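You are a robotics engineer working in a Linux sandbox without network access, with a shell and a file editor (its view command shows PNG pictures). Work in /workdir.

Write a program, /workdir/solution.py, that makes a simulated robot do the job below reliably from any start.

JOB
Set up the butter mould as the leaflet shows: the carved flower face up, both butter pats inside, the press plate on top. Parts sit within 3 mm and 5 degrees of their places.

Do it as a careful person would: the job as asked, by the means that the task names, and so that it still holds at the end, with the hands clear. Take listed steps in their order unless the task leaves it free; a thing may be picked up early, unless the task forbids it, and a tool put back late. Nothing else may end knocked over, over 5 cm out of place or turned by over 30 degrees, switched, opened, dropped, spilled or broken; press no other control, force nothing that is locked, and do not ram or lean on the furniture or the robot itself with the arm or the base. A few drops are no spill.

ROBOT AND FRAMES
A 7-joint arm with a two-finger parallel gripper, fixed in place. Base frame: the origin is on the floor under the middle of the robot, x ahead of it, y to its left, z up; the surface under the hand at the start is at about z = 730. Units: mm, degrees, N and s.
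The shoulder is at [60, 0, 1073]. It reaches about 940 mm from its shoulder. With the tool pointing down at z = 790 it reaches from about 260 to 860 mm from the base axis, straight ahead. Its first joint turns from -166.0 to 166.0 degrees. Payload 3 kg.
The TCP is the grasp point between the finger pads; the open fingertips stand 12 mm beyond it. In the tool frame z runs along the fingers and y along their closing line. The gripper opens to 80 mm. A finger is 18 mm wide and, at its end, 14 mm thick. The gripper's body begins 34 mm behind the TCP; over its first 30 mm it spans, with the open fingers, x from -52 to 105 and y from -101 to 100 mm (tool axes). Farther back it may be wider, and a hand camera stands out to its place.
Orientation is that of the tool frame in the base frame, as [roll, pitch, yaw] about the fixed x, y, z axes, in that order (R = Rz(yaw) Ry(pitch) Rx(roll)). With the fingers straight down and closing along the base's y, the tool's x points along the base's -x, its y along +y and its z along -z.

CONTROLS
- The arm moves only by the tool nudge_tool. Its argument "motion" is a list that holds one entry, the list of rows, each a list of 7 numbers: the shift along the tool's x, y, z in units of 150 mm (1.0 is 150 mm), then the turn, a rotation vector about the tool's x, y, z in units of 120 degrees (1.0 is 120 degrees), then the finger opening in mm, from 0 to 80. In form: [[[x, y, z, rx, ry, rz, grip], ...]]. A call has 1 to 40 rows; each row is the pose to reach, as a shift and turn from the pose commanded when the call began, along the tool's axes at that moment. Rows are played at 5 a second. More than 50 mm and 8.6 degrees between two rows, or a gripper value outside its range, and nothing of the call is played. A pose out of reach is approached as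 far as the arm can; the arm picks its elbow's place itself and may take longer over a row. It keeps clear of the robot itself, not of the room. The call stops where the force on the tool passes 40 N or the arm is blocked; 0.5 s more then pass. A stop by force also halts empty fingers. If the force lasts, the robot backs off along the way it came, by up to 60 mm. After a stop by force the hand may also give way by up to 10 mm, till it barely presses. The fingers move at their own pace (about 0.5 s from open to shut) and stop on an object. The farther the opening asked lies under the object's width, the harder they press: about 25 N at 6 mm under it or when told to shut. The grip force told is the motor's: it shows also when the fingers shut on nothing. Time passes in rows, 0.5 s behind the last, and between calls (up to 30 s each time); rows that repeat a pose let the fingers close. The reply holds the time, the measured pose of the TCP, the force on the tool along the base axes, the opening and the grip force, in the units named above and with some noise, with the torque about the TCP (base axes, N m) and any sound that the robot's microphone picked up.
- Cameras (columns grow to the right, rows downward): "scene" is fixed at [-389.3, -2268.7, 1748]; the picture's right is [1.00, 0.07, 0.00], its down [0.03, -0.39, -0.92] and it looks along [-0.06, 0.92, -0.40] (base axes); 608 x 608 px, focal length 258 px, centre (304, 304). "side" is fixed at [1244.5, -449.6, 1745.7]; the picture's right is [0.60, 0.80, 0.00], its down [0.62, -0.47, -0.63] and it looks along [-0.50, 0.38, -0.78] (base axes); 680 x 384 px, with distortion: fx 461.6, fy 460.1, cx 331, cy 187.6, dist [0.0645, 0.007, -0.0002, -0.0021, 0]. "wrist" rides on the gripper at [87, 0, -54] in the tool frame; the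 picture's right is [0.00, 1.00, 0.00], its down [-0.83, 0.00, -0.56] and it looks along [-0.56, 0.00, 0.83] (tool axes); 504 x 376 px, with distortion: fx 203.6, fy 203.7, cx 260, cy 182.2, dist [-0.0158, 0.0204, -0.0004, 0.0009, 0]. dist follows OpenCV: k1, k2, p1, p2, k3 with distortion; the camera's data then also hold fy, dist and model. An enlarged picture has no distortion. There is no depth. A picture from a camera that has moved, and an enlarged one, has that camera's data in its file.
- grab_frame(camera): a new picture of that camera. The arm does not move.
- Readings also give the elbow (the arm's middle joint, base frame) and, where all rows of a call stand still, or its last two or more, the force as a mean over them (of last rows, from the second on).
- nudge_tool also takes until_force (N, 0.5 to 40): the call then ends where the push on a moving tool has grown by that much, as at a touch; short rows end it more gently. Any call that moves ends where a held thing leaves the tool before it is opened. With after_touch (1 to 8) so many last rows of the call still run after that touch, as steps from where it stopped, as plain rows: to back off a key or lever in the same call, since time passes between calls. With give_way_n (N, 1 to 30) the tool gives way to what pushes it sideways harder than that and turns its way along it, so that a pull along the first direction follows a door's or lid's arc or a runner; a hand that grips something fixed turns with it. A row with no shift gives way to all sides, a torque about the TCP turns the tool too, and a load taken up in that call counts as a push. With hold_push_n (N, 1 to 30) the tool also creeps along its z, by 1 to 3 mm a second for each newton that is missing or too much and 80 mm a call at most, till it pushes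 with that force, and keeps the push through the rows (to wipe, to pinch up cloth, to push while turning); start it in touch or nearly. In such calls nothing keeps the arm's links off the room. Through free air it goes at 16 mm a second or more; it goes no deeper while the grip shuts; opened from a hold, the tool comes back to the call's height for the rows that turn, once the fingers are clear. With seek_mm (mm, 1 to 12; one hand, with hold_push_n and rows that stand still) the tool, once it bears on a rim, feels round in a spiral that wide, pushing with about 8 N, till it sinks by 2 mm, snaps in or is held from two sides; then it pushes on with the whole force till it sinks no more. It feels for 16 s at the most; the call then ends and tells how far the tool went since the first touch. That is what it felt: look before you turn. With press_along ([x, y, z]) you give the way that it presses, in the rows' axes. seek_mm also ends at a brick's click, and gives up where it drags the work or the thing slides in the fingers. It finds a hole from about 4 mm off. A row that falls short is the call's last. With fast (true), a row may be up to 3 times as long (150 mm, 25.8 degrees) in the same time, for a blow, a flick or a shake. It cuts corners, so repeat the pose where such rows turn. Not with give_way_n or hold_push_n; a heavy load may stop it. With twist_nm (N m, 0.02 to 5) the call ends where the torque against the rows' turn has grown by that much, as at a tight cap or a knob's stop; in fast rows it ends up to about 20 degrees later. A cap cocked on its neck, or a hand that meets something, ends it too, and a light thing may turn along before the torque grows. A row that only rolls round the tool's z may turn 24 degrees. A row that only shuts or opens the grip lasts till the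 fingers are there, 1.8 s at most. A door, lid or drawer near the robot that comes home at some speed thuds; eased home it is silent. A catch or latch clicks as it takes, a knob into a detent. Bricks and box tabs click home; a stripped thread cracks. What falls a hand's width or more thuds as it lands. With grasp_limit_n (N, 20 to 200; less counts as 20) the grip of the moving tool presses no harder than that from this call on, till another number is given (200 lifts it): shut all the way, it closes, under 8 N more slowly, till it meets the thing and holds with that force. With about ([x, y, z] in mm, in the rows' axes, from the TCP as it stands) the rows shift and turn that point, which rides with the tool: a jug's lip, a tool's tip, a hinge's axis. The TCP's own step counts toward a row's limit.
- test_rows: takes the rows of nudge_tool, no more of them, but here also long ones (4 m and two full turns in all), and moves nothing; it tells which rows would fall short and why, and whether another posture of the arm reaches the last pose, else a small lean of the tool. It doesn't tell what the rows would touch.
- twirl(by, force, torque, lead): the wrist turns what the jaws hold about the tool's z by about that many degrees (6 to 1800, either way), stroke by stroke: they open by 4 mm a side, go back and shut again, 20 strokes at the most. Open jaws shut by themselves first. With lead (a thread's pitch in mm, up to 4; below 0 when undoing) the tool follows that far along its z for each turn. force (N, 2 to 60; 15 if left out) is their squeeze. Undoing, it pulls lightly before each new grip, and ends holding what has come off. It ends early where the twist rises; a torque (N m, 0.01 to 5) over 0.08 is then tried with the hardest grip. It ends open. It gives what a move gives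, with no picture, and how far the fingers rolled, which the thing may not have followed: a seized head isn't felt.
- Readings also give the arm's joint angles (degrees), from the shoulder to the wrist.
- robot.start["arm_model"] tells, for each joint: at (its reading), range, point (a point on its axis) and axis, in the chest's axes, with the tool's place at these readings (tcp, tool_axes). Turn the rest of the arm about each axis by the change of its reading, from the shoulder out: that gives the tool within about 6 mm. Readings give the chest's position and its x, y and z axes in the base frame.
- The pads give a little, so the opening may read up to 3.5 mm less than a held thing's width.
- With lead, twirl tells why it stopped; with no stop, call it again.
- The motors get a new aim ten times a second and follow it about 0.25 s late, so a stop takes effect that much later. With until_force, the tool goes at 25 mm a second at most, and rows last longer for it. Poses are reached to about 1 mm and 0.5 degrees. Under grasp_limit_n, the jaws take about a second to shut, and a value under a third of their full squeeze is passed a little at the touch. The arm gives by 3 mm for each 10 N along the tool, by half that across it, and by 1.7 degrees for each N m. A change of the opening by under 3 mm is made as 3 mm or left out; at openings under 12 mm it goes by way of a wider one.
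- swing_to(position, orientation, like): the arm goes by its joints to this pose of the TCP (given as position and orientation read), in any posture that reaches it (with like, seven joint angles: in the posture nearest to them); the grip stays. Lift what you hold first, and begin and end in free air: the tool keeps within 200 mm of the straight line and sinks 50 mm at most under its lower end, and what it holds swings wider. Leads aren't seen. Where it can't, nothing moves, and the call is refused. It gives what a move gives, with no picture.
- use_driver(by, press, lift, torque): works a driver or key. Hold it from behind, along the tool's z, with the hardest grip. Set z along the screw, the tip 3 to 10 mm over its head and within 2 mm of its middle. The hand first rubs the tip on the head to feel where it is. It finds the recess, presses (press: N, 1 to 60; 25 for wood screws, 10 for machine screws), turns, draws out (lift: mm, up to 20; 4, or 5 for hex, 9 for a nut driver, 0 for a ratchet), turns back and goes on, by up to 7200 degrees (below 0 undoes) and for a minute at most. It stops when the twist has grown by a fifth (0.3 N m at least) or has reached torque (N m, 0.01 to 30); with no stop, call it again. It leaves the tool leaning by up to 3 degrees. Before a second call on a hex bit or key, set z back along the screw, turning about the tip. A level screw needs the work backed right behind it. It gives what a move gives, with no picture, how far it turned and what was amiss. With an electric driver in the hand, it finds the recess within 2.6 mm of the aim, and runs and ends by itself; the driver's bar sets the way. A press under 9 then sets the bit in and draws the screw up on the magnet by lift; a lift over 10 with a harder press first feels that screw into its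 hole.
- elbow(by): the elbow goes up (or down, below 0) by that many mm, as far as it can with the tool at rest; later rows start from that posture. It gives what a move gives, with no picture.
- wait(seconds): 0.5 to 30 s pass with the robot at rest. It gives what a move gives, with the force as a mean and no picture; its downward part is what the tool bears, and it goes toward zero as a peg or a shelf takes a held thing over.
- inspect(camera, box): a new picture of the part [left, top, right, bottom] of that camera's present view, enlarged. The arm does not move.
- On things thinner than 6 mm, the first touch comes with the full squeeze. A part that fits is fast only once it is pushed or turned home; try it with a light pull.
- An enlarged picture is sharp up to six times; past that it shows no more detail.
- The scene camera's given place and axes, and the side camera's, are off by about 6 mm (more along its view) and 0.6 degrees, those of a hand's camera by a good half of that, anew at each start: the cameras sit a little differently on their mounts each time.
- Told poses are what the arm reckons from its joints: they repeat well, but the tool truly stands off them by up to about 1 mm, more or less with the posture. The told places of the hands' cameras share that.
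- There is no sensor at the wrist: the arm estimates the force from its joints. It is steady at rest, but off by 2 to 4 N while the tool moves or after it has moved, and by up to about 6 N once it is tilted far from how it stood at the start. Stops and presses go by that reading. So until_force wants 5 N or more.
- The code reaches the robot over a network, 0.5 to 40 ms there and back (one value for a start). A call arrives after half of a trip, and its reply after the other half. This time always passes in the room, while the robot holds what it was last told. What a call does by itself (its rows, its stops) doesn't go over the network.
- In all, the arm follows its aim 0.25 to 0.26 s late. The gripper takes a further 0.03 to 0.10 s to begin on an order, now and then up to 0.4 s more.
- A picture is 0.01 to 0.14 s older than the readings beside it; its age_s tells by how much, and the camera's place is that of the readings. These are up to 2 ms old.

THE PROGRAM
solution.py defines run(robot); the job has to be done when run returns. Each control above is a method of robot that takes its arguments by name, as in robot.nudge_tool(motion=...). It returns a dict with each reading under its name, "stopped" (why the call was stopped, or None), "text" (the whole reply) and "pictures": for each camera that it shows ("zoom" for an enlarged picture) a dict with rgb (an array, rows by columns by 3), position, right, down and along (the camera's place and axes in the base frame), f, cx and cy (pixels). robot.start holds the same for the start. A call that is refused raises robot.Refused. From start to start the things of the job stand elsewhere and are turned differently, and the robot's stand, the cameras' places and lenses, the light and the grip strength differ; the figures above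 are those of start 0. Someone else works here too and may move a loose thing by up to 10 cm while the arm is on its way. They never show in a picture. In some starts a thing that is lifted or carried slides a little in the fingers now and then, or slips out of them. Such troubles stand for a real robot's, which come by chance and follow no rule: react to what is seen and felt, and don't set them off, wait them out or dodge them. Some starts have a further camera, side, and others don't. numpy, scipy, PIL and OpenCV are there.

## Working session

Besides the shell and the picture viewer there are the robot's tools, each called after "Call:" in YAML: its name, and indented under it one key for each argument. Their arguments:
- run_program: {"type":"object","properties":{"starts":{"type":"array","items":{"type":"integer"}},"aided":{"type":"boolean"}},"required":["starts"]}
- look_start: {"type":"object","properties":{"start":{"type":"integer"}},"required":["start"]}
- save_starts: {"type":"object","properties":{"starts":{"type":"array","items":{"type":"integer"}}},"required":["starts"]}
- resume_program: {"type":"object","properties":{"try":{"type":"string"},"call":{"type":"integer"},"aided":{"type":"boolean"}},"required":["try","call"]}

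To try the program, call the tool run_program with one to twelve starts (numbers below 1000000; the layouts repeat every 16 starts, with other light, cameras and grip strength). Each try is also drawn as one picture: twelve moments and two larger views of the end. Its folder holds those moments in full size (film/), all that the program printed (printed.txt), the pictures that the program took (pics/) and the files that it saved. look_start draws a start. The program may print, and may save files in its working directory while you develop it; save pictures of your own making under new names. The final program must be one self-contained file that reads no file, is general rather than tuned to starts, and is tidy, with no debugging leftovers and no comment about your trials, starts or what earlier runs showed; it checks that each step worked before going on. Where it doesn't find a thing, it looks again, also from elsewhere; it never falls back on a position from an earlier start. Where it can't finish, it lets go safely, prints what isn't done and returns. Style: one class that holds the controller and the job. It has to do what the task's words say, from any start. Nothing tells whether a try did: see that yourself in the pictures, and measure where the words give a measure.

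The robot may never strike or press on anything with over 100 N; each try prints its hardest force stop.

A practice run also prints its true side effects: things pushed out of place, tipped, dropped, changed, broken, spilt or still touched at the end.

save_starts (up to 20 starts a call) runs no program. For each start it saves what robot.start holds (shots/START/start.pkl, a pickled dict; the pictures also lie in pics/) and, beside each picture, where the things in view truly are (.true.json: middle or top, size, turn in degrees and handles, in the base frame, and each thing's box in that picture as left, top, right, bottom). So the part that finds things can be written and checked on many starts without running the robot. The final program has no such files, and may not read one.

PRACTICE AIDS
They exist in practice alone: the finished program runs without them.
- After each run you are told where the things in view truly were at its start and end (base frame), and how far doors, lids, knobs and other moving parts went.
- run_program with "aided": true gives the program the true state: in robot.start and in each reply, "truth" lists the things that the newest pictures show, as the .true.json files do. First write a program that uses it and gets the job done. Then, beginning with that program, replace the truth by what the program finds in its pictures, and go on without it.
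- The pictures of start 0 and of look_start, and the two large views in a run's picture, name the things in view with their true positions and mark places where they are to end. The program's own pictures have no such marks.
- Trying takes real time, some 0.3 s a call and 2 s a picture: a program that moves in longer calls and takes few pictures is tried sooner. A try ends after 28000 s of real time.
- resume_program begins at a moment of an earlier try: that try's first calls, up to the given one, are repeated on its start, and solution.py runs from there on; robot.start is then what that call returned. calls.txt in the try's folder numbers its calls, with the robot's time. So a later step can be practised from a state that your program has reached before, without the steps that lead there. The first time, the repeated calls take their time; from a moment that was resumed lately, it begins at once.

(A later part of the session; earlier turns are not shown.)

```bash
        safe = (way[:, 2, 3] - headroom(ground, way, points)).max() + (18 if self.held else 30)
        start, end = (shift(z=max(safe - at[2, 3], 0)) @ at for at in (self.aim, target))
        self.move(start, end, stride=25 if self.held else 40)
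        if abs(self.swivel) > 20:
            self.read(self.robot.elbow(by=150))

    def travel(self, target):
        """Goes over everything in the way, and slowly down to a pose."""
        self.cross(target)
        if self.aim[2, 3] > target[2, 3] + 1.5 and self.feel(target):
            raise RuntimeError("something was in the way")

    # ------------------------------------------------------------ what is known

    def bodies(self, *left_out):
        """Everything known to stand on the table."""
        known = [self.board, self.leaflet, self.sole, *self.parts]
        return [body for body in known if body and not any(body is other for other in left_out)]

    def ground(self, *left_out):
        return height_map(self.board.pose, self.bodies(*left_out))

    def seated(self, *kinds):
        return [part for part in self.parts if part.seat is not None and part.kind in kinds]

    def loose(self, *kinds):
        return [part for part in self.parts if part.seat is None and part.kind in kinds]

    def open_seats(self, kind):
        return [seat for seat in range(len(STEPS[kind])) if all(part.seat != seat for part in self.seated(kind))]

    def lacking(self):
        return [kind for kind, seats in STEPS.items() if sum(part.kind == kind for part in self.parts) < len(seats)]

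    def forget(self, part):
        self.parts = [other for other in self.parts if other is not part]

    def lose(self, part, how):
        self.forget(part)
        raise RuntimeError(f"the {NAMES[part.kind]} {how}")

    def seat_pose(self, part, seat):
        """A seat's pose, turned the way that is nearest to how a part lies."""
        places = [self.sole.pose @ STEPS[part.kind][seat] @ turned for turned in alike(part.kind)]
        return min(places, key=lambda place: apart(place, part.pose)[1])

    def misfit(self, part, seat):
        """How far a part is from a seat, in mm and degrees."""
        middle = pose(part.shape.middle)
        return apart(self.seat_pose(part, seat) @ middle, part.pose @ middle)

    def note_seat(self, part):
        """Counts a part as seated if it lies within the tolerance of a seat that is open to it."""
        part.seat = None
        for seat in self.open_seats(part.kind):
            if (self.misfit(part, seat) <= TOLERANCE).all():
                part.seat, part.pose = seat, self.seat_pose(part, seat)

    # ------------------------------------------------------------ seeing

    def view_of(self, picture):
        """A wrist picture made ready for fitting."""
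        rgb, told = picture["rgb"].astype(np.float32), camera_pose(picture)
        red, green, blue = np.log(cv2.GaussianBlur(rgb, (0, 0), 1.2) + 4).transpose(2, 0, 1)
        hand = hand_boxes(self.gap, self.lens)[:-1] + [[-1.0], [1.0]]
        return Record(told=told, camera=told @ self.mount_error, f=picture["f"],
                      centre=np.array([picture["cx"], picture["cy"]]) - 0.5, image=cv2.GaussianBlur(rgb, (0, 0), 0.9),
                      tints=np.dstack([red - green, blue - green, green]) - self.sole_tint,
                      hand=Record(pose=self.tool, shape=Record(boxes=hand, bounds=bounds_of(hand))))

    def look(self, *bodies, points=()):
        """A view from where the hand is, enlarged to hold just the given bodies and points."""
        points, size = [*points, *(corner for body in bodies for corner in corners_of(body))], self.optics.size
        middle, half = size / 2, size / 2
        if points:
            self.optics.camera = self.tool @ self.mount @ self.mount_error
            pixels = np.clip(project(self.optics, points), 0, size)
            half = size / 2 * np.clip(((np.ptp(pixels, axis=0) + 40) / size).max(), 0.25, 1)
            middle = np.clip((pixels.min(0) + pixels.max(0)) / 2, half, size - half)
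        frame = np.rint(np.r_[middle - half, middle + half]).astype(int).tolist()
        return self.view_of(self.robot.inspect(camera="wrist", box=frame)["pictures"]["zoom"])

    def face(self, point, roll, distance, slant, pitch=0):
        """Brings the camera to look at a point, from a side given by the last joint's angle."""
        yaw = turn("z", heading(point - self.shoulder) - roll)
        sight = carry(yaw @ turn("y", -slant), -UP)
        tool = pose(point - distance * sight) @ yaw @ pose(rotation=DOWN) @ turn("y", pitch) @ inverse(pose(self.lens))
        ground, points = widened(self.ground(), 25), hand_points(80, self.lens)
        np.maximum(ground.heights, 80, out=ground.heights)
        for _ in range(60):
            stretch = posture(tool, self.shoulder).stretch
            if not 260 < stretch < FULL_STRETCH - 25:
                tool = pose(np.sign(400 - stretch) * 10 * unit((tool[:3, 3] - self.shoulder) * [1, 1, 0])) @ tool
            elif headroom(ground, tool, points) < 30:
                tool = shift(z=10) @ tool
        self.opening = 80.0
        self.cross(tool)
        self.move(tool)

    def find_mould(self):
        """Finds the work board and the sole, and with the sole the camera's true place on the hand."""
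        for bearing in (None, 0, 45, -45, 0):
            if bearing is None:
                view = self.view_of(self.robot.start["pictures"]["wrist"])
            else:
                height = TABLE_HEIGHT + 380
                self.move(shift(z=height - self.aim[2, 3]) @ self.aim, turn("z", bearing) @ pose((400, 0, height), DOWN))
                view = self.look()
            board, match = find_work_board(view)
            if match < 0.08:
                continue
            self.board = Record(shape=WORK_BOARD, pose=board)
            self.leaflet = Record(shape=LEAFLET_ZONE, pose=board @ LEAFLET_PLACE)
            self.face(board[:3, 3], 0, 400, 25)
            views = [self.look()]
            board = find_work_board(views[0])[0]
            sole = fit(views, SOLE, board @ shift(y=-10), (15, 15, 3, 0.5, 0.5, 3), [])
            if sole.support < 0.6:
                sole = find_shifted(views, SOLE, board, [])
            if sole.support < 0.6:
                continue
            for roll, slant, pitch in ((0, 45, -20), (80, 50, -25), (70, 10, 15), (-90, 50, -25), (-90, 0, 25), (-175, 15, 0)):
                self.face(carry(sole.pose, 30 * UP), roll, 260, slant, pitch)
                views.append(self.look(sole))
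            result = calibrate(views[1:], sole.pose)
            if result:
                self.mount_error, sole.pose = result
                for view in views:
                    view.camera = view.told @ self.mount_error
                board = shift(z=sole.pose[2, 3] - board[2, 3]) @ board
                self.sole, self.board = sole, fit(views, WORK_BOARD, board, (8, 8, 0.05, 0.01, 0.01, 2), [sole])
                self.sole_tint = np.median(np.vstack(upward_tints(views, sole, [])), axis=0)
                return views
        raise RuntimeError("the mould's sole was not found")

    def find_leaflet(self, views):
        """Narrows the room kept for the leaflet to where it stands, if the views show that."""
        guesses = [self.board.pose @ shift(x) for x in range(-80, 121, 40)]
        fits = [fit(views, LEAFLET, guess @ LEAFLET_PLACE, (15, 8, 0.5, 0.3, 0.3, 2), self.bodies(self.leaflet),
                    guess @ pose(LEAFLET_PLACE[:3, 3])) for guess in guesses]
        found = max(fits, key=lambda found: found.support)
        if found.support > 0.75 and found.points > 100:
            self.leaflet = found

    def see_mould(self, views, far=False):
        """Follows the sole, and all that sits on it, to where the views show it. Returns whether they do."""
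        mould, back = [self.sole, *self.seated(*STEPS)], inverse(self.sole.pose)
        shape = joined([body.shape for body in mould], [back @ body.pose for body in mould])
        others = self.bodies(*mould)
        for spread in ((1, 1, 0.5, 0.1, 0.1, 0.4), (6, 6, 0.5, 0.1, 0.1, 3)):
            found = fit(views, shape, self.sole.pose, spread, others, self.sole.pose)
            if found.support > 0.7:
                break
        if far and found.support < 0.65:
            found = find_shifted(views, shape, self.sole.pose, others)
        if found.support < 0.6:
            return False
        for body in mould:
            body.pose = found.pose @ back @ body.pose
        return True

    def level(self, part, views):
        """Lays a part's pose flat on what it stands on, if the views agree with that."""
        lean = np.cross(part.pose[:3, :3] @ upward_axis(part.pose), UP)
        frame = pose(middle_of(part))
        flat = frame @ from_step(np.r_[0, 0, 0, np.degrees(lean)]) @ inverse(frame) @ part.pose
        foot = corners_of(Record(shape=part.shape, pose=flat))[:, 2].min() - self.board.pose[2, 3]
        lack = min((height - foot for height in ((2,) if part.racked else (-BOARD_THICKNESS, 0, 30, 44))), key=abs)
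        if np.linalg.norm(lean) < 0.08 and abs(lack) < 4:
            found = fit(views, part.shape, shift(z=lack) @ flat, (2, 2, 0.3, 0.2, 0.2, 2), self.bodies(part), frame)
            if found.support > part.support - 0.1:
                part.pose = found.pose

    def confirm(self, part, views, spread):
        """Fits a known part anew. Returns whether it is still there, or None if the views don't show it."""
        others = self.bodies(part)
        found = fit(views, part.shape, part.pose, spread, others, pose(middle_of(part)))
        if found.points < 20:
            return None
        if found.support < 0.6 or looks_like(part.kind, views, found, others) < 0.25:
            return False
        part.pose, part.support = found.pose, found.support
        return True

    def discover(self, kind, views, fallen):
        """Looks in the views for one more part of a kind, also a fallen one. Returns whether it found one."""
        bodies, board, shape = self.bodies(), self.board.pose, SHAPES[kind]
        slots = [board @ slot for slot in RACK_SLOTS.get(kind, [])]
        slots = [slot for slot in slots if all(apart(slot, part.pose)[0] > 20 for part in self.parts)]
        finds = [identify(kind, views, slots, (5, 5, 1, 1.5, 1.5, 2), bodies) if slots else None]
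        if fallen and not finds[0]:
            seats = [self.sole.pose @ STEPS[kind][seat] for seat in self.open_seats(kind)]
            finds.append(identify(kind, views, seats, (6, 6, 6, 6, 6, 6), bodies))
        ground = widened(self.ground(), 8)
        for place in [] if finds[0] else sightings(kind, views, board, bodies):
            if any(found and found.score > 1.05 for found in finds):
                break
            close = sorted(views, key=lambda view: -unit(view.camera[:3, 3] - place)[2])[:4]
            support = round(float(max(-headroom(ground, pose(place), np.zeros((1, 3))), 0)))
            guesses = [resting(shape, turn("z", yaw) @ lying, place + (height - 2) * UP) for yaw, lying, height
                       in product(range(0, 360 if fallen else 180, 15), FALLEN if fallen else FALLEN[:1], {0, support})]
            finds.append(identify(kind, close, guesses, (9, 9, 5, 6, 6, 6) if fallen else (9, 9, 4, 4, 4, 6), bodies))
        found = max(filter(None, finds), key=lambda found: found.score, default=None)
        if found:
            found.kind, found.racked, found.seat = kind, found is finds[0], None
            if found.racked:
                found.pose = max((found.pose @ turned for turned in own_turns(kind, NEARLY_SAME[kind])),
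                                 key=lambda place: round(abs(place[2, 2])))
            self.parts.append(found)
            self.level(found, views)
            self.note_seat(found)
        return found is not None

    def survey(self, near=None):
        """Looks round the work board until every part is accounted for, first near a point, else all over it."""
        views, board = [], self.board.pose
        zones = [carry(board, lattice((-270, 0, 270), [y], [25])) for y in (-35, -240)]
        if near is not None:
            zones = [sorted(row, key=lambda at: np.linalg.norm(at - near)) for row in zones]
        for count, middle in enumerate([*zones[0], *zones[1]], 1):
            for roll in (70, -15, -110):
                self.face(middle, roll, 350, 20)
                views.append(self.look(points=middle + lattice((-200, 200), (-200, 200), [0]) @ board[:3, :3].T))
            for part in self.loose(*STEPS):
                if np.linalg.norm(middle_of(part) - middle) < 260 and self.confirm(part, views[-3:], (3, 3, 2, 2, 2, 3)) is False:
                    self.forget(part)
            if near is None and count < 3:
                continue
            for fallen in (True,) if near is not None else (False, True):
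                for kind in ("side", "end", "pat", "clamp", "flower", "press"):
                    while kind in self.lacking() and self.discover(kind, views, fallen):
                        pass
            if not self.lacking():
                break
        return views

    def check_mould(self):
        """Looks at the mould from three sides; a part seen out of its place no longer counts as seated."""
        for distance in (270, 380):
            views = []
            for roll in (60, -20, -120):
                self.face(carry(self.sole.pose, 60 * UP), roll, distance, 22)
                views.append(self.look(self.sole, *self.seated(*STEPS)) if distance < 300 else self.look())
            if self.see_mould(views, far=distance > 300):
                break
        else:
            raise RuntimeError("the mould was not found")
        for part in self.seated(*STEPS):
            if not self.seated(HIDDEN_BY.get(part.kind)):
                self.check_part(part, views)

    def check_part(self, part, views):
        """Measures a part that was put in its seat, and notes whether it sits there."""
        place, others = part.pose, self.bodies(part)
        there = self.confirm(part, views, (2, 2, 1.5, 2, 2, 2))
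        if there is False or there and part.support < 0.75:
            found = identify(part.kind, views, [place], (6, 6, 6, 7, 7, 6), others)
            if found and (not there or found.support > part.support + 0.05):
                part.pose, part.support = found.pose, found.support
            elif not there:
                self.forget(part)
        self.note_seat(part)

    def see_grip(self, view):
        """Measures how the held part lies in the hand."""
        part, others = self.held, self.bodies(self.held)
        free = 1.5 if part.kind == "press" else 0.4
        fits = [fit([view], part.shape, self.tool @ self.grip, (slide, 0.6, slide, free, pitch, free), others, self.tool)
                for slide, pitch in ((1.2, 1.2), (6, 10))]
        found = fits[1] if fits[1].support > fits[0].support + 0.05 else fits[0]
        if found.support < 0.5:
            raise RuntimeError(f"the {NAMES[part.kind]} could not be made out in the hand")
        part.pose, self.grip = found.pose, inverse(self.tool) @ found.pose

    def true_seat(self, kind, seat, view):
        """A seat's pose, fitted to the side boards where a view shows them."""
        nominal = self.sole.pose @ STEPS[kind][seat]
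        if kind in ("flower", "side"):
            return nominal
        along = [STEPS[kind][seat][0, 3]] if kind in ("end", "clamp") else [-59.5, 59.5]
        meant, seen = [], []
        for board in self.seated("side"):
            found = fit([view], board.shape, board.pose, (0.7, 0.7, 0.3, 0.5, 0.1, 0.3), self.bodies(board))
            if found.points > 60 and found.support < 0.45:
                raise RuntimeError("a side board is out of place")
            points = [(x * STEPS["side"][board.seat][0, 0], 0, 76) for x in along]
            meant += list(carry(board.pose, points))
            seen += list(carry(found.pose, points))
        meant, seen = (np.array(points)[:, :2] @ [1, 1j] for points in (meant, seen))
        angle = np.angle(np.vdot(meant - meant.mean(), seen - seen.mean()), deg=True)
        return (shift(seen.mean().real, seen.mean().imag) @ turn("z", angle)
                @ shift(-meant.mean().real, -meant.mean().imag) @ nominal)

    def see_work(self, seat):
        """Measures the held part and its seat in one picture. Returns the seat's pose, or None if the mould has gone."""
        self.held.pose = self.tool @ self.grip
        view = self.look(self.held, self.sole)
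        self.see_grip(view)
        return self.true_seat(self.held.kind, seat, view) if self.see_mould([view]) else None

    def seek_mould(self):
        """Looks for the mould from higher up, with a part in the hand."""
        views = []
        self.rise(80, stride=15)
        for back in (0, 90):
            self.cross(pose(-back * unit((self.aim[:3, 3] - self.shoulder) * [1, 1, 0])) @ self.aim)
            self.held.pose = self.tool @ self.grip
            views.append(self.look())
        if not self.see_mould(views, far=True):
            raise RuntimeError("the mould is no longer where it was")

    # ------------------------------------------------------------ taking and putting down

    def plan(self, part, targets):
        return plan_transfer(part, targets, self.ground(), self.ground(part), self.shoulder, self.lens)

    def look_closely(self, part, tool):
        """Measures a part from above a pose of the tool."""
        self.opening = 80.0
        self.travel(shift(z=corners_of(part)[:, 2].max() + 55 - tool[2, 3]) @ tool)
        views = [self.look(part)]
        if not self.confirm(part, views, (4, 4, 2, 3, 3, 3)):
            self.lose(part, "is no longer where it was")
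        if part.kind in ("pat", "end") and not part.racked:
            found = best_fit(part.kind, views, [part.pose], (1.5, 1.5, 1, 1, 1, 1), self.bodies(part))
            part.pose = found.pose if found else part.pose
        self.level(part, views)

    def pick(self, part, plan, targets):
        """Looks at a part from close by, takes it and lifts it clear. Returns the plan as carried out."""
        name = NAMES[part.kind]
        for _ in range(3):
            self.look_closely(part, plan.tool)
            earlier, plan = plan, self.plan(part, targets)
            if not plan:
                raise RuntimeError(f"there is no way to take the {name}")
            if (apart(earlier.tool, plan.tool) < (25, 20)).all():
                break
        away = unit(UP - (UP @ plan.tool[:3, 1]) * plan.tool[:3, 1])
        above = pose((corners_of(part)[:, 2].max() + 30 - plan.tool[2, 3]) * away) @ plan.tool
        self.travel(shift(z=max(self.aim[2, 3] - above[2, 3], 0)) @ above) if apart(earlier.tool, plan.tool)[1] > 20 else None
        self.set_opening(plan.opening)
        if self.feel(above, plan.tool):
            raise RuntimeError(f"the hand met something on its way to the {name}")
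        self.set_opening(max(plan.width - 8, 0))
        if not -4 < self.gap - plan.width < 3:
            self.set_opening(plan.opening)
            raise RuntimeError(f"the fingers missed the {name}")
        self.held, self.grip, self.width, part.racked = part, inverse(plan.grip), plan.width, False
        self.move(pose(18 * away) @ self.aim, stride=4)
        return plan

    def let_go(self, opening):
        """Opens the fingers and draws them up and away from the part."""
        part, self.held = self.held, None
        part.pose = self.tool @ self.grip
        self.set_opening(opening)
        self.rise(corners_of(part)[:, 2].max() + 20 - self.aim[2, 3])
        self.opening = 80.0
        self.rise(45, stride=15)

    def spare_places(self, part, stances):
        """Poses in which a part could stand on free spots."""
        radius = round(np.linalg.norm(np.sort(np.ptp(part.shape.bounds, axis=0))[1:]) / 2) + 8
        ground, level = self.ground(part), pose(rotation=self.board.pose[:3, :3])
        return [resting(part.shape, level @ turn("z", yaw) @ pose(rotation=(stance @ turned)[:3, :3]), spot)
                for spot, stance, turned, yaw in product(free_spots(ground, min(radius, 70), middle_of(part), self.shoulder),
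                                                         stances, alike(part.kind), range(0, 360, 45))]

    def set_down(self, target, release):
        """Stands the held part on a free spot and checks that it stays there."""
        part = self.held
        self.travel(shift(z=25) @ target @ inverse(self.grip))
        part.pose = self.tool @ self.grip
        self.see_grip(self.look(part))
        self.feel(*(shift(z=height) @ target @ inverse(self.grip) for height in (15, -5)))
        self.let_go(release)
        if not self.confirm(part, [self.look(part)], (4, 4, 3, 3, 3, 4)):
            self.lose(part, "did not stay where it was put")

    def carry_aside(self, part, stances):
        """Takes a part to a free spot in one of some stances. Returns whether there was a way."""
        targets = self.spare_places(part, stances)
        plan = self.plan(part, targets)
        if plan:
            plan = self.pick(part, plan, targets)
            self.set_down(plan.target, plan.release)
        return plan is not None

    def slide(self, part, target=None):
        """Slides a low part with the fingertips, to a target or into the open. Returns whether there was a way."""
        for looked in (False, True):
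            plan = plan_slide(part, self.ground(part), self.shoulder, self.lens, target)
            if not plan:
                return False
            if not looked:
                self.look_closely(part, plan.way[0])
        self.set_opening(plan.opening)
        if not self.feel(*(shift(z=height) @ plan.way[0] for height in (25, -6))) or apart(self.tool, plan.way[0])[0] > 5:
            raise RuntimeError(f"the fingertips did not find the top of the {NAMES[part.kind]}")
        lack = shift(z=self.aim[2, 3] - plan.way[0][2, 3])
        self.play([self.aim] * 5, hold_push_n=8)
        for at in range(1, len(plan.way), 20):
            lack = shift(z=self.aim[2, 3] - plan.way[at][2, 3])
            self.play(list(lack @ plan.way[at:at + 20]), hold_push_n=8)
        self.rise(20)
        self.opening = 80.0
        self.rise(50, stride=15)
        start, way = pose(middle_of(part)), to_step(inverse(pose(middle_of(part))) @ plan.target @ inverse(part.pose) @ pose(middle_of(part)))
        guesses = [start @ from_step(share * way) @ inverse(start) @ part.pose for share in np.linspace(0, 1, 13)]
        found = identify(part.kind, [self.look()], guesses, (8, 8, 1, 1, 1, 6), self.bodies(part))
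        if not found:
            self.lose(part, "was not seen after sliding it")
        part.pose = found.pose
        return True

    def make_way(self, part):
        """Brings a part that can't go straight to its seat one step nearer to that."""
        standing = [np.eye(4)]
        on_end = [turn(HALF_WAY[part.kind], angle) for angle in (90, -90)] if part.kind in HALF_WAY else []
        if self.carry_aside(part, standing) or not upright(part) and self.carry_aside(part, on_end) or self.slide(part):
            return
        others = sorted((other for other in self.loose(*STEPS) if other is not part and not other.racked),
                        key=lambda other: np.linalg.norm(middle_of(other) - middle_of(part)))
        for other in others:
            if np.linalg.norm(middle_of(other) - middle_of(part)) < 170 and (self.carry_aside(other, standing) or self.slide(other)):
                return
        raise RuntimeError(f"there is no way to take the {NAMES[part.kind]}")

    def free_hand(self):
        """Puts down what is held, or opens the fingers a little, and lifts the hand."""
        part = self.held
        if not part:
            self.set_opening(min(self.gap + 8, 80))
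            self.rise(max(TABLE_HEIGHT + 170 - self.aim[2, 3], 5), stride=10)
            return
        part.pose = self.tool @ self.grip
        stance = pose(rotation=Rotation.align_vectors([UP], [upward_axis(part.pose)])[0].as_matrix())
        plan = best_placing(part.shape, inverse(self.grip)[None], 0, self.width, self.spare_places(part, [stance]),
                            with_margins(self.ground(part)), self.shoulder, self.lens)
        if np.isfinite(plan.cost):
            self.set_down(plan.target, plan.release)
        else:
            self.feel(shift(z=TABLE_HEIGHT - self.aim[2, 3]) @ self.aim)
            self.let_go(min(self.width + 8, 80))

    # ------------------------------------------------------------ building

    def seat_targets(self, kind, seat):
        lift = shift(z=PAT_FALL if kind == "pat" else 0)
        return [lift @ self.sole.pose @ STEPS[kind][seat] @ turned for turned in alike(kind)]

    def choose(self, kind):
        """The next part of a kind, its seat and the plan to take it there, such that the other is served well too."""
        loose, seats = self.loose(kind), self.open_seats(kind)
        if not loose:
            raise RuntimeError(f"a {NAMES[kind]} was not found")
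        plans = {(index, seat): self.plan(part, self.seat_targets(kind, seat)) if upright(part) else None
                 for (index, part), seat in product(enumerate(loose), seats)}
        costs = {pair: plan.cost if plan else 100 for pair, plan in plans.items()}
        pairs = min((list(enumerate(order)) for order in permutations(seats, len(loose))),
                    key=lambda pairs: sum(costs[pair] for pair in pairs))
        index, seat = min(pairs, key=costs.get)
        return loose[index], seat, plans[index, seat]

    def insert(self, plan, seat):
        """Works the held part into its seat and lowers it; backs out and tries anew where it catches."""
        part, kind = self.held, self.held.kind
        turned = min(alike(kind), key=lambda turned: apart(self.sole.pose @ STEPS[kind][seat] @ turned, plan.target)[1])
        place = None
        for attempt in range(6):
            way = [at @ turned for at in way_in(kind, attempt)]
            above = shift(z=max(32 - ENTRIES[kind][1][0][1], 12)) @ way[0]
            if place is None:
                self.cross(self.sole.pose @ STEPS[kind][seat] @ above @ inverse(self.grip))
                place = self.see_work(seat)
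            if place is None:
                self.seek_mould()
                continue
            for at in (above, way[0]):
                if place is not None and not self.feel(place @ at @ inverse(self.grip)):
                    place = self.see_work(seat)
            if place is not None and not self.feel(*(place @ at @ inverse(self.grip) for at in way), force=2 * TOUCH):
                place = self.see_work(seat)
                if place is not None and (apart(place @ way[-1], part.pose) < 2.8).all() and self.lower(place @ turned, plan.release):
                    return
            self.rise(max((self.sole.pose @ STEPS[kind][seat] @ above)[2, 3] - (self.aim @ self.grip)[2, 3], 3), stride=4)
        raise RuntimeError(f"the {NAMES[kind]} would not go in")

    def lower(self, place, release):
        """Lowers the held part to a place, a pat as far as the fingers can follow. Returns whether it got there."""
        if self.held.kind == "pat":
            tool = place @ inverse(self.grip)
            ground = widened(self.ground(self.held), 1)
            goal = shift(z=1.5 - headroom(ground, tool, hand_points(release, self.lens))) @ tool
            self.feel(goal)
        else:
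            goal = shift(z=place[2, 3] - (self.aim @ self.grip)[2, 3]) @ self.aim
            self.feel(shift(z=-3) @ goal)
        return self.tool[2, 3] - goal[2, 3] < 2.5

    def check_placed(self, part, seat):
        """Looks from two sides whether a part sits in its seat."""
        part.pose = self.seat_pose(part, seat)
        views = [self.look(self.sole, part)]
        self.face(middle_of(part), posture(self.aim, self.shoulder).roll * 0.5 - 40, 230, 20)
        views.append(self.look(self.sole, part))
        self.see_mould(views)
        self.check_part(part, views)
        if part.seat is None:
            raise RuntimeError(f"the {NAMES[part.kind]} does not sit in its place")

    def advance(self, kind):
        """Puts one more part of a kind in its place, or makes way for that."""
        for part, seat in product(self.loose(kind), self.open_seats(kind)):
            place = self.seat_pose(part, seat)
            sunk = kind == "pat" and abs(middle_of(part)[2] - carry(place, part.shape.middle)[2]) < 2.5
            if sunk and upright(part) and self.misfit(part, seat)[0] < 29 and self.slide(part, place):
                return self.check_placed(part, seat)
        part, seat, plan = self.choose(kind)
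        if not plan:
            return self.make_way(part)
        plan = self.pick(part, plan, self.seat_targets(kind, seat))
        self.insert(plan, seat)
        self.let_go(plan.release)
        return self.check_placed(part, seat)

    def undone(self):
        return [kind for kind in STEPS if self.open_seats(kind)]

    def build(self, near):
        """Takes stock, does the steps that are left and looks the result over."""
        if not self.sole:
            self.find_leaflet(self.find_mould() + self.survey())
        else:
            self.check_mould()
            self.survey(near)
        for _ in range(30):
            if not self.undone():
                return self.check_mould()
            self.advance(self.undone()[0])
        raise RuntimeError("the work makes no headway")

    def work(self):
        """Does the job, going on after setbacks, and leaves the hand empty and clear."""
        near = self.tool[:3, 3]
        for _ in range(PATIENCE):
            try:
                if self.held or self.aim[2, 3] < TABLE_HEIGHT + 165:
                    self.free_hand()
                self.build(near)
                if not self.undone():
                    break
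            except (RuntimeError, self.robot.Refused) as setback:
                print(f"Setback: {setback}.")
                near = self.tool[:3, 3]
        self.withdraw()
        if self.undone():
            print("Not done:", ", ".join(NAMES[kind] for kind in self.undone()))
        else:
            print("The butter mould is set up.")

    def withdraw(self):
        for _ in range(3):
            try:
                self.free_hand()
                if not self.held:
                    return
            except (RuntimeError, self.robot.Refused) as setback:
                print(f"Setback: {setback}.")


def run(robot):
    ButterMould(robot).work()
EOF
python3 - <<'EOF'
d=open('/workdir/src/dev.py').read()
a=d.index("_names = {"); 
d=d[:a]+'''_names = {id(v): k for k, v in SHAPES.items()}
_names.update({id(SOLE): "sole", id(LEAFLET): "leaflet", id(LEAFLET_ZONE): "zone", id(WORK_BOARD): "board"})
_fit = fit
_job = None
def rel(T):
    return to_step(inverse(_job.sole.pose) @ T) if _job.sole else to_step(T)
def fit(views, shape, expected, spread, bodies, frame=None):
    r = _fit(views, shape, expected, spread, bodies, frame)
    ids = [v.id for v in views]
    name = _names.get(id(shape), "mould")
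    _rec["fits"].append(dict(views=ids, name=name, pose=r.pose.copy(), expected=expected.copy(), support=r.support, spread=spread,
                             shape=dict(vars(shape)) if name == "mould" and len(_rec["fits"]) < 3000 else None,
                             frame=frame, bodies=[(_names.get(id(b.shape)), b.pose.copy()) for b in bodies]))
    LOG(f"      fit#{len(_rec['fits'])-1}", name, "v", ids if len(ids) < 5 else f"{ids[0]}..{ids[-1]}", *([] if name == "mould" else [rel(r.pose)]), "d", to_step(inverse(expected) @ r.pose), f"s={r.support:.2f} e={r.error:.2f} n={r.points}")
    return r
def _wrap(name, show):
    f = getattr(ButterMould, name)
    def g(self, *a, **k):
        if name not in ("plan", "misfit", "see_work"):
            LOG(f"> {name}", *[x if isinstance(x, (str, int, float)) else getattr(x, "kind", "") for x in a], f"t={self.time:.0f} call={_calls[0]} cpu={time.process_time() - _t0:.0f}")
        try:
            r = f(self, *a, **k)
        except Exception as e:
            LOG(f"! {name}: {e!r}")
            raise
        t = show and show(self, a, r)
        if t: LOG(f"< {name}", t)
        return r
    setattr(ButterMould, name, g)
def _plan(p):
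    return "none" if not p else f"cost={p.cost:.2f} grip={to_step(p.grip @ pose(rotation=DOWN))} w={p.width} open={p.opening} rel={p.release} target={rel(p.target)}"
for _n, _s in dict(find_mould=lambda s, a, r: f"{to_step(s.sole.pose)} E={to_step(s.mount_error)} tint={s.sole_tint} board={rel(s.board.pose)}",
                   survey=lambda s, a, r: "".join(f"\\n   {p.kind} {rel(p.pose)} seat={p.seat} racked={p.racked}" for p in s.parts),
                   discover=lambda s, a, r: f"{r}" + (f" {rel(s.parts[-1].pose)} s={s.parts[-1].support:.2f} c={s.parts[-1].colour:.2f}" if r else ""),
                   plan=lambda s, a, r: _plan(r), pick=lambda s, a, r: f"gap={s.gap} at {to_step(a[0].pose)}", insert=lambda s, a, r: f"held at {rel(s.tool @ s.grip)}",
                   see_work=lambda s, a, r: f"seat {None if r is None else rel(r)} grip {to_step(inverse(s.grip) @ pose(rotation=DOWN))}",
                   lower=lambda s, a, r: f"{r} {rel(s.tool @ s.grip)}", misfit=lambda s, a, r: f"{a[0].kind} {r}" if r[0] < 15 else "",
                   let_go=None, advance=None, build=None, make_way=None, carry_aside=lambda s, a, r: f"{r}", slide=lambda s, a, r: f"{r} {rel(a[0].pose)}",
                   set_down=None, free_hand=None, check_mould=None, seek_mould=None, check_placed=None).items():
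    _wrap(_n, _s)
_read = ButterMould.read
def read(self, reply):
    _read(self, reply); self.time = reply["time"]; self.reply = reply
ButterMould.read = read
_play = ButterMould.play
def play(self, path, **limits):
    try:
        return _play(self, path, **limits)
    finally:
        r = self.reply; p = posture(self.tool, self.shoulder)
        LOG("    play", len(path), *[k[0] for k in limits], rel(self.tool)[:3], "err", to_step(inverse(path[-1]) @ self.tool)[:3], f"gap={self.gap} g={r['grasp_force']} F={r['contact_force']} str={p.stretch:.0f} J={[round(j) for j in r['joint angles']]}", (r["stopped"] or "")[:60],
            *[l[:100] for l in r["text"].split("\\n") if any(w in l for w in ("sound", "heard", "thud", "reach", "microphone"))])
ButterMould.play = play
_view_of = ButterMould.view_of
def view_of(self, picture):
    v = _view_of(self, picture); v.id = len(_rec["views"])
    d = dict(picture); d["rgb"] = cv2.imencode(".png", d["rgb"])[1]
    _rec["views"].append(dict(d, tool=self.tool, gap=self.gap))
    return v
ButterMould.view_of = view_of
_calls = [0]
def _counted(robot):
    def count(f):
        def g(**k):
            _calls[0] += 1
            return f(**k)
        return g
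    return Record(start=robot.start, Refused=robot.Refused, **{n: count(getattr(robot, n)) for n in ("nudge_tool", "inspect", "elbow", "wait")})
_build = ButterMould.build
def build(self, near):
    _rec.setdefault("states", {})[_calls[0]] = pickle.dumps({k: v for k, v in vars(self).items() if k not in ("robot", "reply")})
    return _build(self, near)
ButterMould.build = build
_t0 = time.process_time()
def run(robot):
    global _job, PATIENCE
    PATIENCE = 5
    _job = ButterMould(_counted(robot))
    try:
        _job.work()
    except Exception as e:
        LOG(traceback.format_exc()); print("CRASHED", repr(e))
    _rec.update(E=_job.mount_error, tint=_job.sole_tint, sole=_job.sole and _job.sole.pose, mount=_job.mount, board=_job.board and _job.board.pose)
    pickle.dump(_rec, open("rec.pkl", "wb"))
    print("views", len(_rec["views"]), f"cpu {time.process_time() - _t0:.0f}")
'''
open('/workdir/src/dev.py','w').write(d)
r=open('/workdir/tmp/rec.py').read()
r=r.replace("Record(shape=ALL[f['name']],pose=f[which])","Record(shape=s.shape(k),pose=f[which])")
r=r.replace("    def bodies(s,k)","    def shape(s,k): f=s.fits[k]; return Record(**f['shape']) if f.get('shape') else ALL[f['name']]\n    def bodies(s,k)")
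open('/workdir/tmp/rec.py','w').write(r)
EOF
./build.sh; cat tmp/t9.py
```

```text
from lib import *
exec(open('src/job.py').read())
sh=np.array([60,0,1073.]); lens=np.array([87,0,-54.])
for s in range(16):
    p,a=truesole(s); M=pose(p)@turn('z',a); B=M@shift(y=10)
    parts=[Record(kind=k,shape=SHAPES[k],pose=T,racked=k in('side','end'),seat=None) for k,T,_ in trueparts(s) if k!='sole']
    J=ButterMould.__new__(ButterMould); J.board=Record(shape=WORK_BOARD,pose=B); J.sole=Record(shape=SOLE,pose=M); J.parts=parts; J.shoulder=sh; J.mount=pose(lens)
    print('start',s,len(parts))
    for k in STEPS:
        while J.open_seats(k):
            t=time.time()
            try: p,seat=J.choose(k)
            except RuntimeError as e: print('   ',e); break
            lean=apart(p.part.pose@p.grip,p.tool)[1]
            if p.cost>4.2 or lean>0.1 or s==0: print('   ',k,seat,'cost %.1f'%p.cost,'grip',p.grip[:3,3],'pitch %.0f'%np.degrees(np.arccos(-p.grip[2,2])),'lean %.0f'%lean,p.opening,p.release,[(int(q.roll),int(q.stretch)) for q in (posture(p.tool,sh),posture(p.target@p.grip,sh))],'%.1fs'%(time.time()-t))
            p.part.pose=M@STEPS[k][seat]; p.part.seat=seat; p.part.racked=False
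```

```bash
cd /workdir && wc -l src/*.py && cat src/geo.py
```

```text
   94 src/dev.py
  334 src/fit.py
  232 src/geo.py
  692 src/job.py
  230 src/plan.py
  115 src/survey_dev.py
 1697 total
"""Sets up the butter mould as the leaflet shows, guided by the wrist camera and by touch.

Lengths are in mm and angles in degrees; poses are 4 x 4 matrices. A part's origin is the middle
of its underside. The mould's frame is the sole's: x along it, y towards the leaflet, z up.
A body is a record of a shape and its pose.
"""
from functools import lru_cache
from itertools import permutations, product
from types import SimpleNamespace as Record

import cv2
import numpy as np
from numpy.linalg import inv as inverse
from scipy.ndimage import gaussian_filter1d, maximum_filter1d
from scipy.optimize import least_squares
from scipy.spatial.transform import Rotation

UP = np.array([0.0, 0.0, 1.0])
X, Y, Z = np.eye(3)
BOTH = (1, -1)


# ---------------------------------------------------------------- poses

def pose(position=(0, 0, 0), rotation=None):
    matrix = np.eye(4)
    matrix[:3, 3] = position
    if rotation is not None:
        matrix[:3, :3] = rotation
    return matrix


def shift(x=0.0, y=0.0, z=0.0):
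    return pose((x, y, z))


def turn(axis, angle):
    return pose(rotation=Rotation.from_euler(axis, angle, degrees=True).as_matrix())


def carry(frame, points):
    return np.asarray(points, float) @ frame[:3, :3].T + frame[:3, 3]


def from_step(step):
    """The pose of a shift and a rotation vector, given as six numbers."""
    return pose(step[:3], Rotation.from_rotvec(step[3:], degrees=True).as_matrix())


def to_step(frame):
    return np.r_[frame[:3, 3], Rotation.from_matrix(frame[:3, :3]).as_rotvec(degrees=True)]


def apart(first, second):
    """The distance and the angle between two poses."""
    return np.linalg.norm(to_step(inverse(first) @ second).reshape(2, 3), axis=1)


def unit(vectors):
    return vectors / np.maximum(np.linalg.norm(vectors, axis=-1, keepdims=True), 1e-9)


def heading(vectors):
    return np.degrees(np.arctan2(vectors[..., 1], vectors[..., 0]))


def wrap(angle):
    return (angle + 180) % 360 - 180


def upward_axis(place):
    """The axis of a frame that points up the most, with its sign."""
    axis = np.abs(place[2, :3]).argmax()
    return np.eye(3)[axis] * np.sign(place[2, axis])


def lattice(*axes):
    """All combinations of the given values, one to a row."""
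    return np.stack(np.meshgrid(*axes, indexing="ij"), -1).reshape(-1, len(axes)).astype(float)


# ---------------------------------------------------------------- shapes made of boxes

def box(x0, x1, y0, y1, z0, z1):
    return np.sort(np.array([[x0, y0, z0], [x1, y1, z1]], float), axis=0)


def bounds_of(boxes):
    return np.array([boxes[:, 0].min(0), boxes[:, 1].max(0)])


def inside(points, boxes):
    return ((points[..., None, :] > boxes[:, 0]) & (points[..., None, :] < boxes[:, 1])).all(-1).any(-1)


def ray_spans(starts, rays, boxes):
    """How far along each ray it enters and leaves each box."""
    starts, rays = starts[..., None, :], np.where(np.abs(rays) < 1e-9, 1e-9, rays)[..., None, :]
    first, second = (boxes[:, 0] - starts) / rays, (boxes[:, 1] - starts) / rays
    return np.minimum(first, second).max(-1), np.maximum(first, second).min(-1)


def surface(boxes, spacing):
    """Points on the outer faces of a set of boxes, and the normals there."""
    points, normals = [], []
    for corners, axis, end in product(boxes, range(3), range(2)):
        lines = [np.linspace(low, high, int(np.ceil((high - low) / spacing)) + 1) for low, high in corners.T]
        lines[axis] = corners[end, axis:axis + 1]
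        points.append(lattice(*lines))
        normals.append(np.tile(np.eye(3)[axis] * (2 * end - 1), (len(points[-1]), 1)))
    points, normals = np.vstack(points), np.vstack(normals)
    outer = ~inside(points + 0.1 * normals, boxes + [[-0.01], [0.01]])
    return points[outer], normals[outer]


def outer_edges(grid, filled, bevel, spacing):
    """Points along the convex edges of a grid's filled cells: place, direction and both normals."""
    edges, axes = [], np.eye(3)
    for along in range(3):
        first, second = (along + 1) % 3, (along + 2) % 3
        padded = np.pad(filled.transpose(first, second, along), 1)
        for i, j, a, b in product(range(len(grid[first])), range(len(grid[second])), range(2), range(2)):
            around = padded[i:i + 2, j:j + 2]
            convex = around[a, b] & (around.sum((0, 1)) == 1)
            for low, high in grid[along][np.flatnonzero(np.diff(convex))].reshape(-1, 2):
                low, high = low + bevel + 0.5, high - bevel - 0.5
                count = int(np.clip(round((high - low) / spacing), 3, 40))
                for at in low + (np.arange(count) + 0.5) / count * (high - low):
                    point = grid[first][i] * axes[first] + grid[second][j] * axes[second] + at * axes[along]
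                    edges.append([point, axes[along], (1 - 2 * a) * axes[first], (1 - 2 * b) * axes[second]])
    return np.array(edges)


def make_shape(solid, cuts=(), extras=(), bevel=1.0, spacing=3.0):
    """The shape of a box less some cuts. Extras hide and collide, but give no edges to fit."""
    every = np.array([solid, *cuts])
    grid = [np.unique(every[:, :, axis]) for axis in range(3)]
    cells = np.stack(np.meshgrid(*[(line[1:] + line[:-1]) / 2 for line in grid], indexing="ij"), -1)
    filled = ~inside(cells, every[1:])
    boxes, left = [], filled.copy()
    while left.any():
        low = np.argwhere(left)[0]
        high = low + 1
        for axis, more in enumerate(np.eye(3, dtype=int)):
            while high[axis] < left.shape[axis] and filled[tuple(map(slice, low, high + more))].all():
                high += more
        left[tuple(map(slice, low, high))] = False
        boxes.append([[grid[axis][i] for axis, i in enumerate(end)] for end in (low, high)])
    skin, normals = surface(np.array(boxes), 2 * spacing)
    boxes = np.array([*boxes, *extras])
    return Record(boxes=boxes, bevel=bevel, edges=outer_edges(grid, filled, bevel, spacing), skin=skin,
                  normals=normals, middle=solid.mean(0), bounds=bounds_of(boxes))


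def joined(shapes, places):
    """One shape made of several that stand square to each other."""
    boxes, edges = [], []
    for shape, place in zip(shapes, places):
        boxes.append(np.sort(carry(place, shape.boxes), axis=1))
        if shape.bevel < 2:
            edges.append(shape.edges @ place[:3, :3].T + np.outer([1, 0, 0, 0], place[:3, 3]))
    boxes = np.vstack(boxes)
    return Record(boxes=boxes, bevel=0.6, edges=np.vstack(edges), middle=shapes[0].middle, bounds=bounds_of(boxes))


def corners_of(body):
    return carry(body.pose, lattice(*body.shape.bounds.T))


def middle_of(body):
    return carry(body.pose, body.shape.middle)


def resting(shape, rotation, foot):
    """The pose of a shape, so turned, with its middle over a point and its lowest corner level with that."""
    depth = ((shape.skin - shape.middle) @ rotation[2, :3]).min()
    return pose(foot - depth * UP) @ rotation @ pose(-shape.middle)


# ---------------------------------------------------------------- the things of the job

TABLE_HEIGHT, BOARD_THICKNESS = 730.0, 10.0
WORK_BOARD = make_shape(box(-380, 380, -140, 140, -BOARD_THICKNESS, 0), spacing=20, bevel=0.3,
                        extras=[box(-325, -185, 3, 107, 0, 16), box(-343, -237, -99, -51, 0, 16)])
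LEAFLET = make_shape(box(-210, 210, 0, 3, 0, 305), extras=[box(-210, 210, 3, 150, 0, 305)], bevel=0, spacing=6)
LEAFLET_ZONE = make_shape(box(-350, 350, -18, 160, 0, 320), spacing=100)
LEAFLET_PLACE = shift(0, 170, -BOARD_THICKNESS) @ turn("x", -30)
SOLE = make_shape(box(-125, 125, -65, 65, 0, 30), [box(-101, 101, 27 * s, 41 * s, 20, 30) for s in BOTH],
                  [box(28 * s, 36 * s, -4, 4, 30, 36) for s in BOTH], bevel=0.3, spacing=4)
PLATE = box(-53, 53, -27, 27, 0, 14)
KNOB_HEIGHT = 41.0
SHAPES = {
    "flower": make_shape(PLATE),
    "side": make_shape(box(-100, 100, -6, 6, 0, 76),
                       [box(75 * s, 93 * s, -6, 6, 64, 76) for s in BOTH]
                       + [box(53.5 * s, 65.5 * s, 1, 6, 0, 76) for s in BOTH]),
    "end": make_shape(box(-5, 5, -32.5, 32.5, 0, 66)),
    "clamp": make_shape(box(-8, 8, -53, 53, 0, 52), [box(-8, 8, -41, 41, 0, 24)]),
    "pat": make_shape(box(-24.5, 24.5, -25, 25, 0, 42), bevel=5),
    "press": make_shape(PLATE, extras=[box(-8, 8, -8, 8, 14, 28), box(-15, 15, -15, 15, 28, 54)]),
}

# Colours of upward faces as logarithms, less the sole's: red/green, blue/green, least and most green.
COLOURS = {
    "flower": (-0.18, 0.03, 0.35, 1.1),
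    "side": (-0.13, 0.03, 0.35, 1.1),
    "end": (-0.08, 0.19, -0.7, 0.3),
    "clamp": (0.63, 0.37, -1.1, 0.0),
    "pat": (-0.20, -0.28, 0.3, 1.2),
    "press": (-0.14, 0.05, 0.3, 1.0),
    "knob": (-0.06, 0.17, -1.2, 0.1),
}
PALE_WOOD = ("flower", "side", "press")


# The turns about its middle that leave a part as it was, and those that change it only a little.
SAME = {"flower": ["z"], "side": [], "end": ["z", "x", "y"], "clamp": ["z"], "pat": ["z", "x", "y"], "press": ["z"]}
NEARLY_SAME = {"flower": [("x", 180)], "side": [("z", 180)], "end": [("x", 90)], "pat": [("z", 90)]}


def own_turns(kind, turns):
    """No turn, and the given ones about a part's middle."""
    middle = pose(SHAPES[kind].middle)
    return [np.eye(4), *(middle @ turn(*one) @ inverse(middle) for one in turns)]


def alike(kind):
    return own_turns(kind, [(axis, 180) for axis in SAME[kind]])


def upright(part):
    return any((part.pose @ turned)[2, 2] > 0.75 for turned in alike(part.kind))
```

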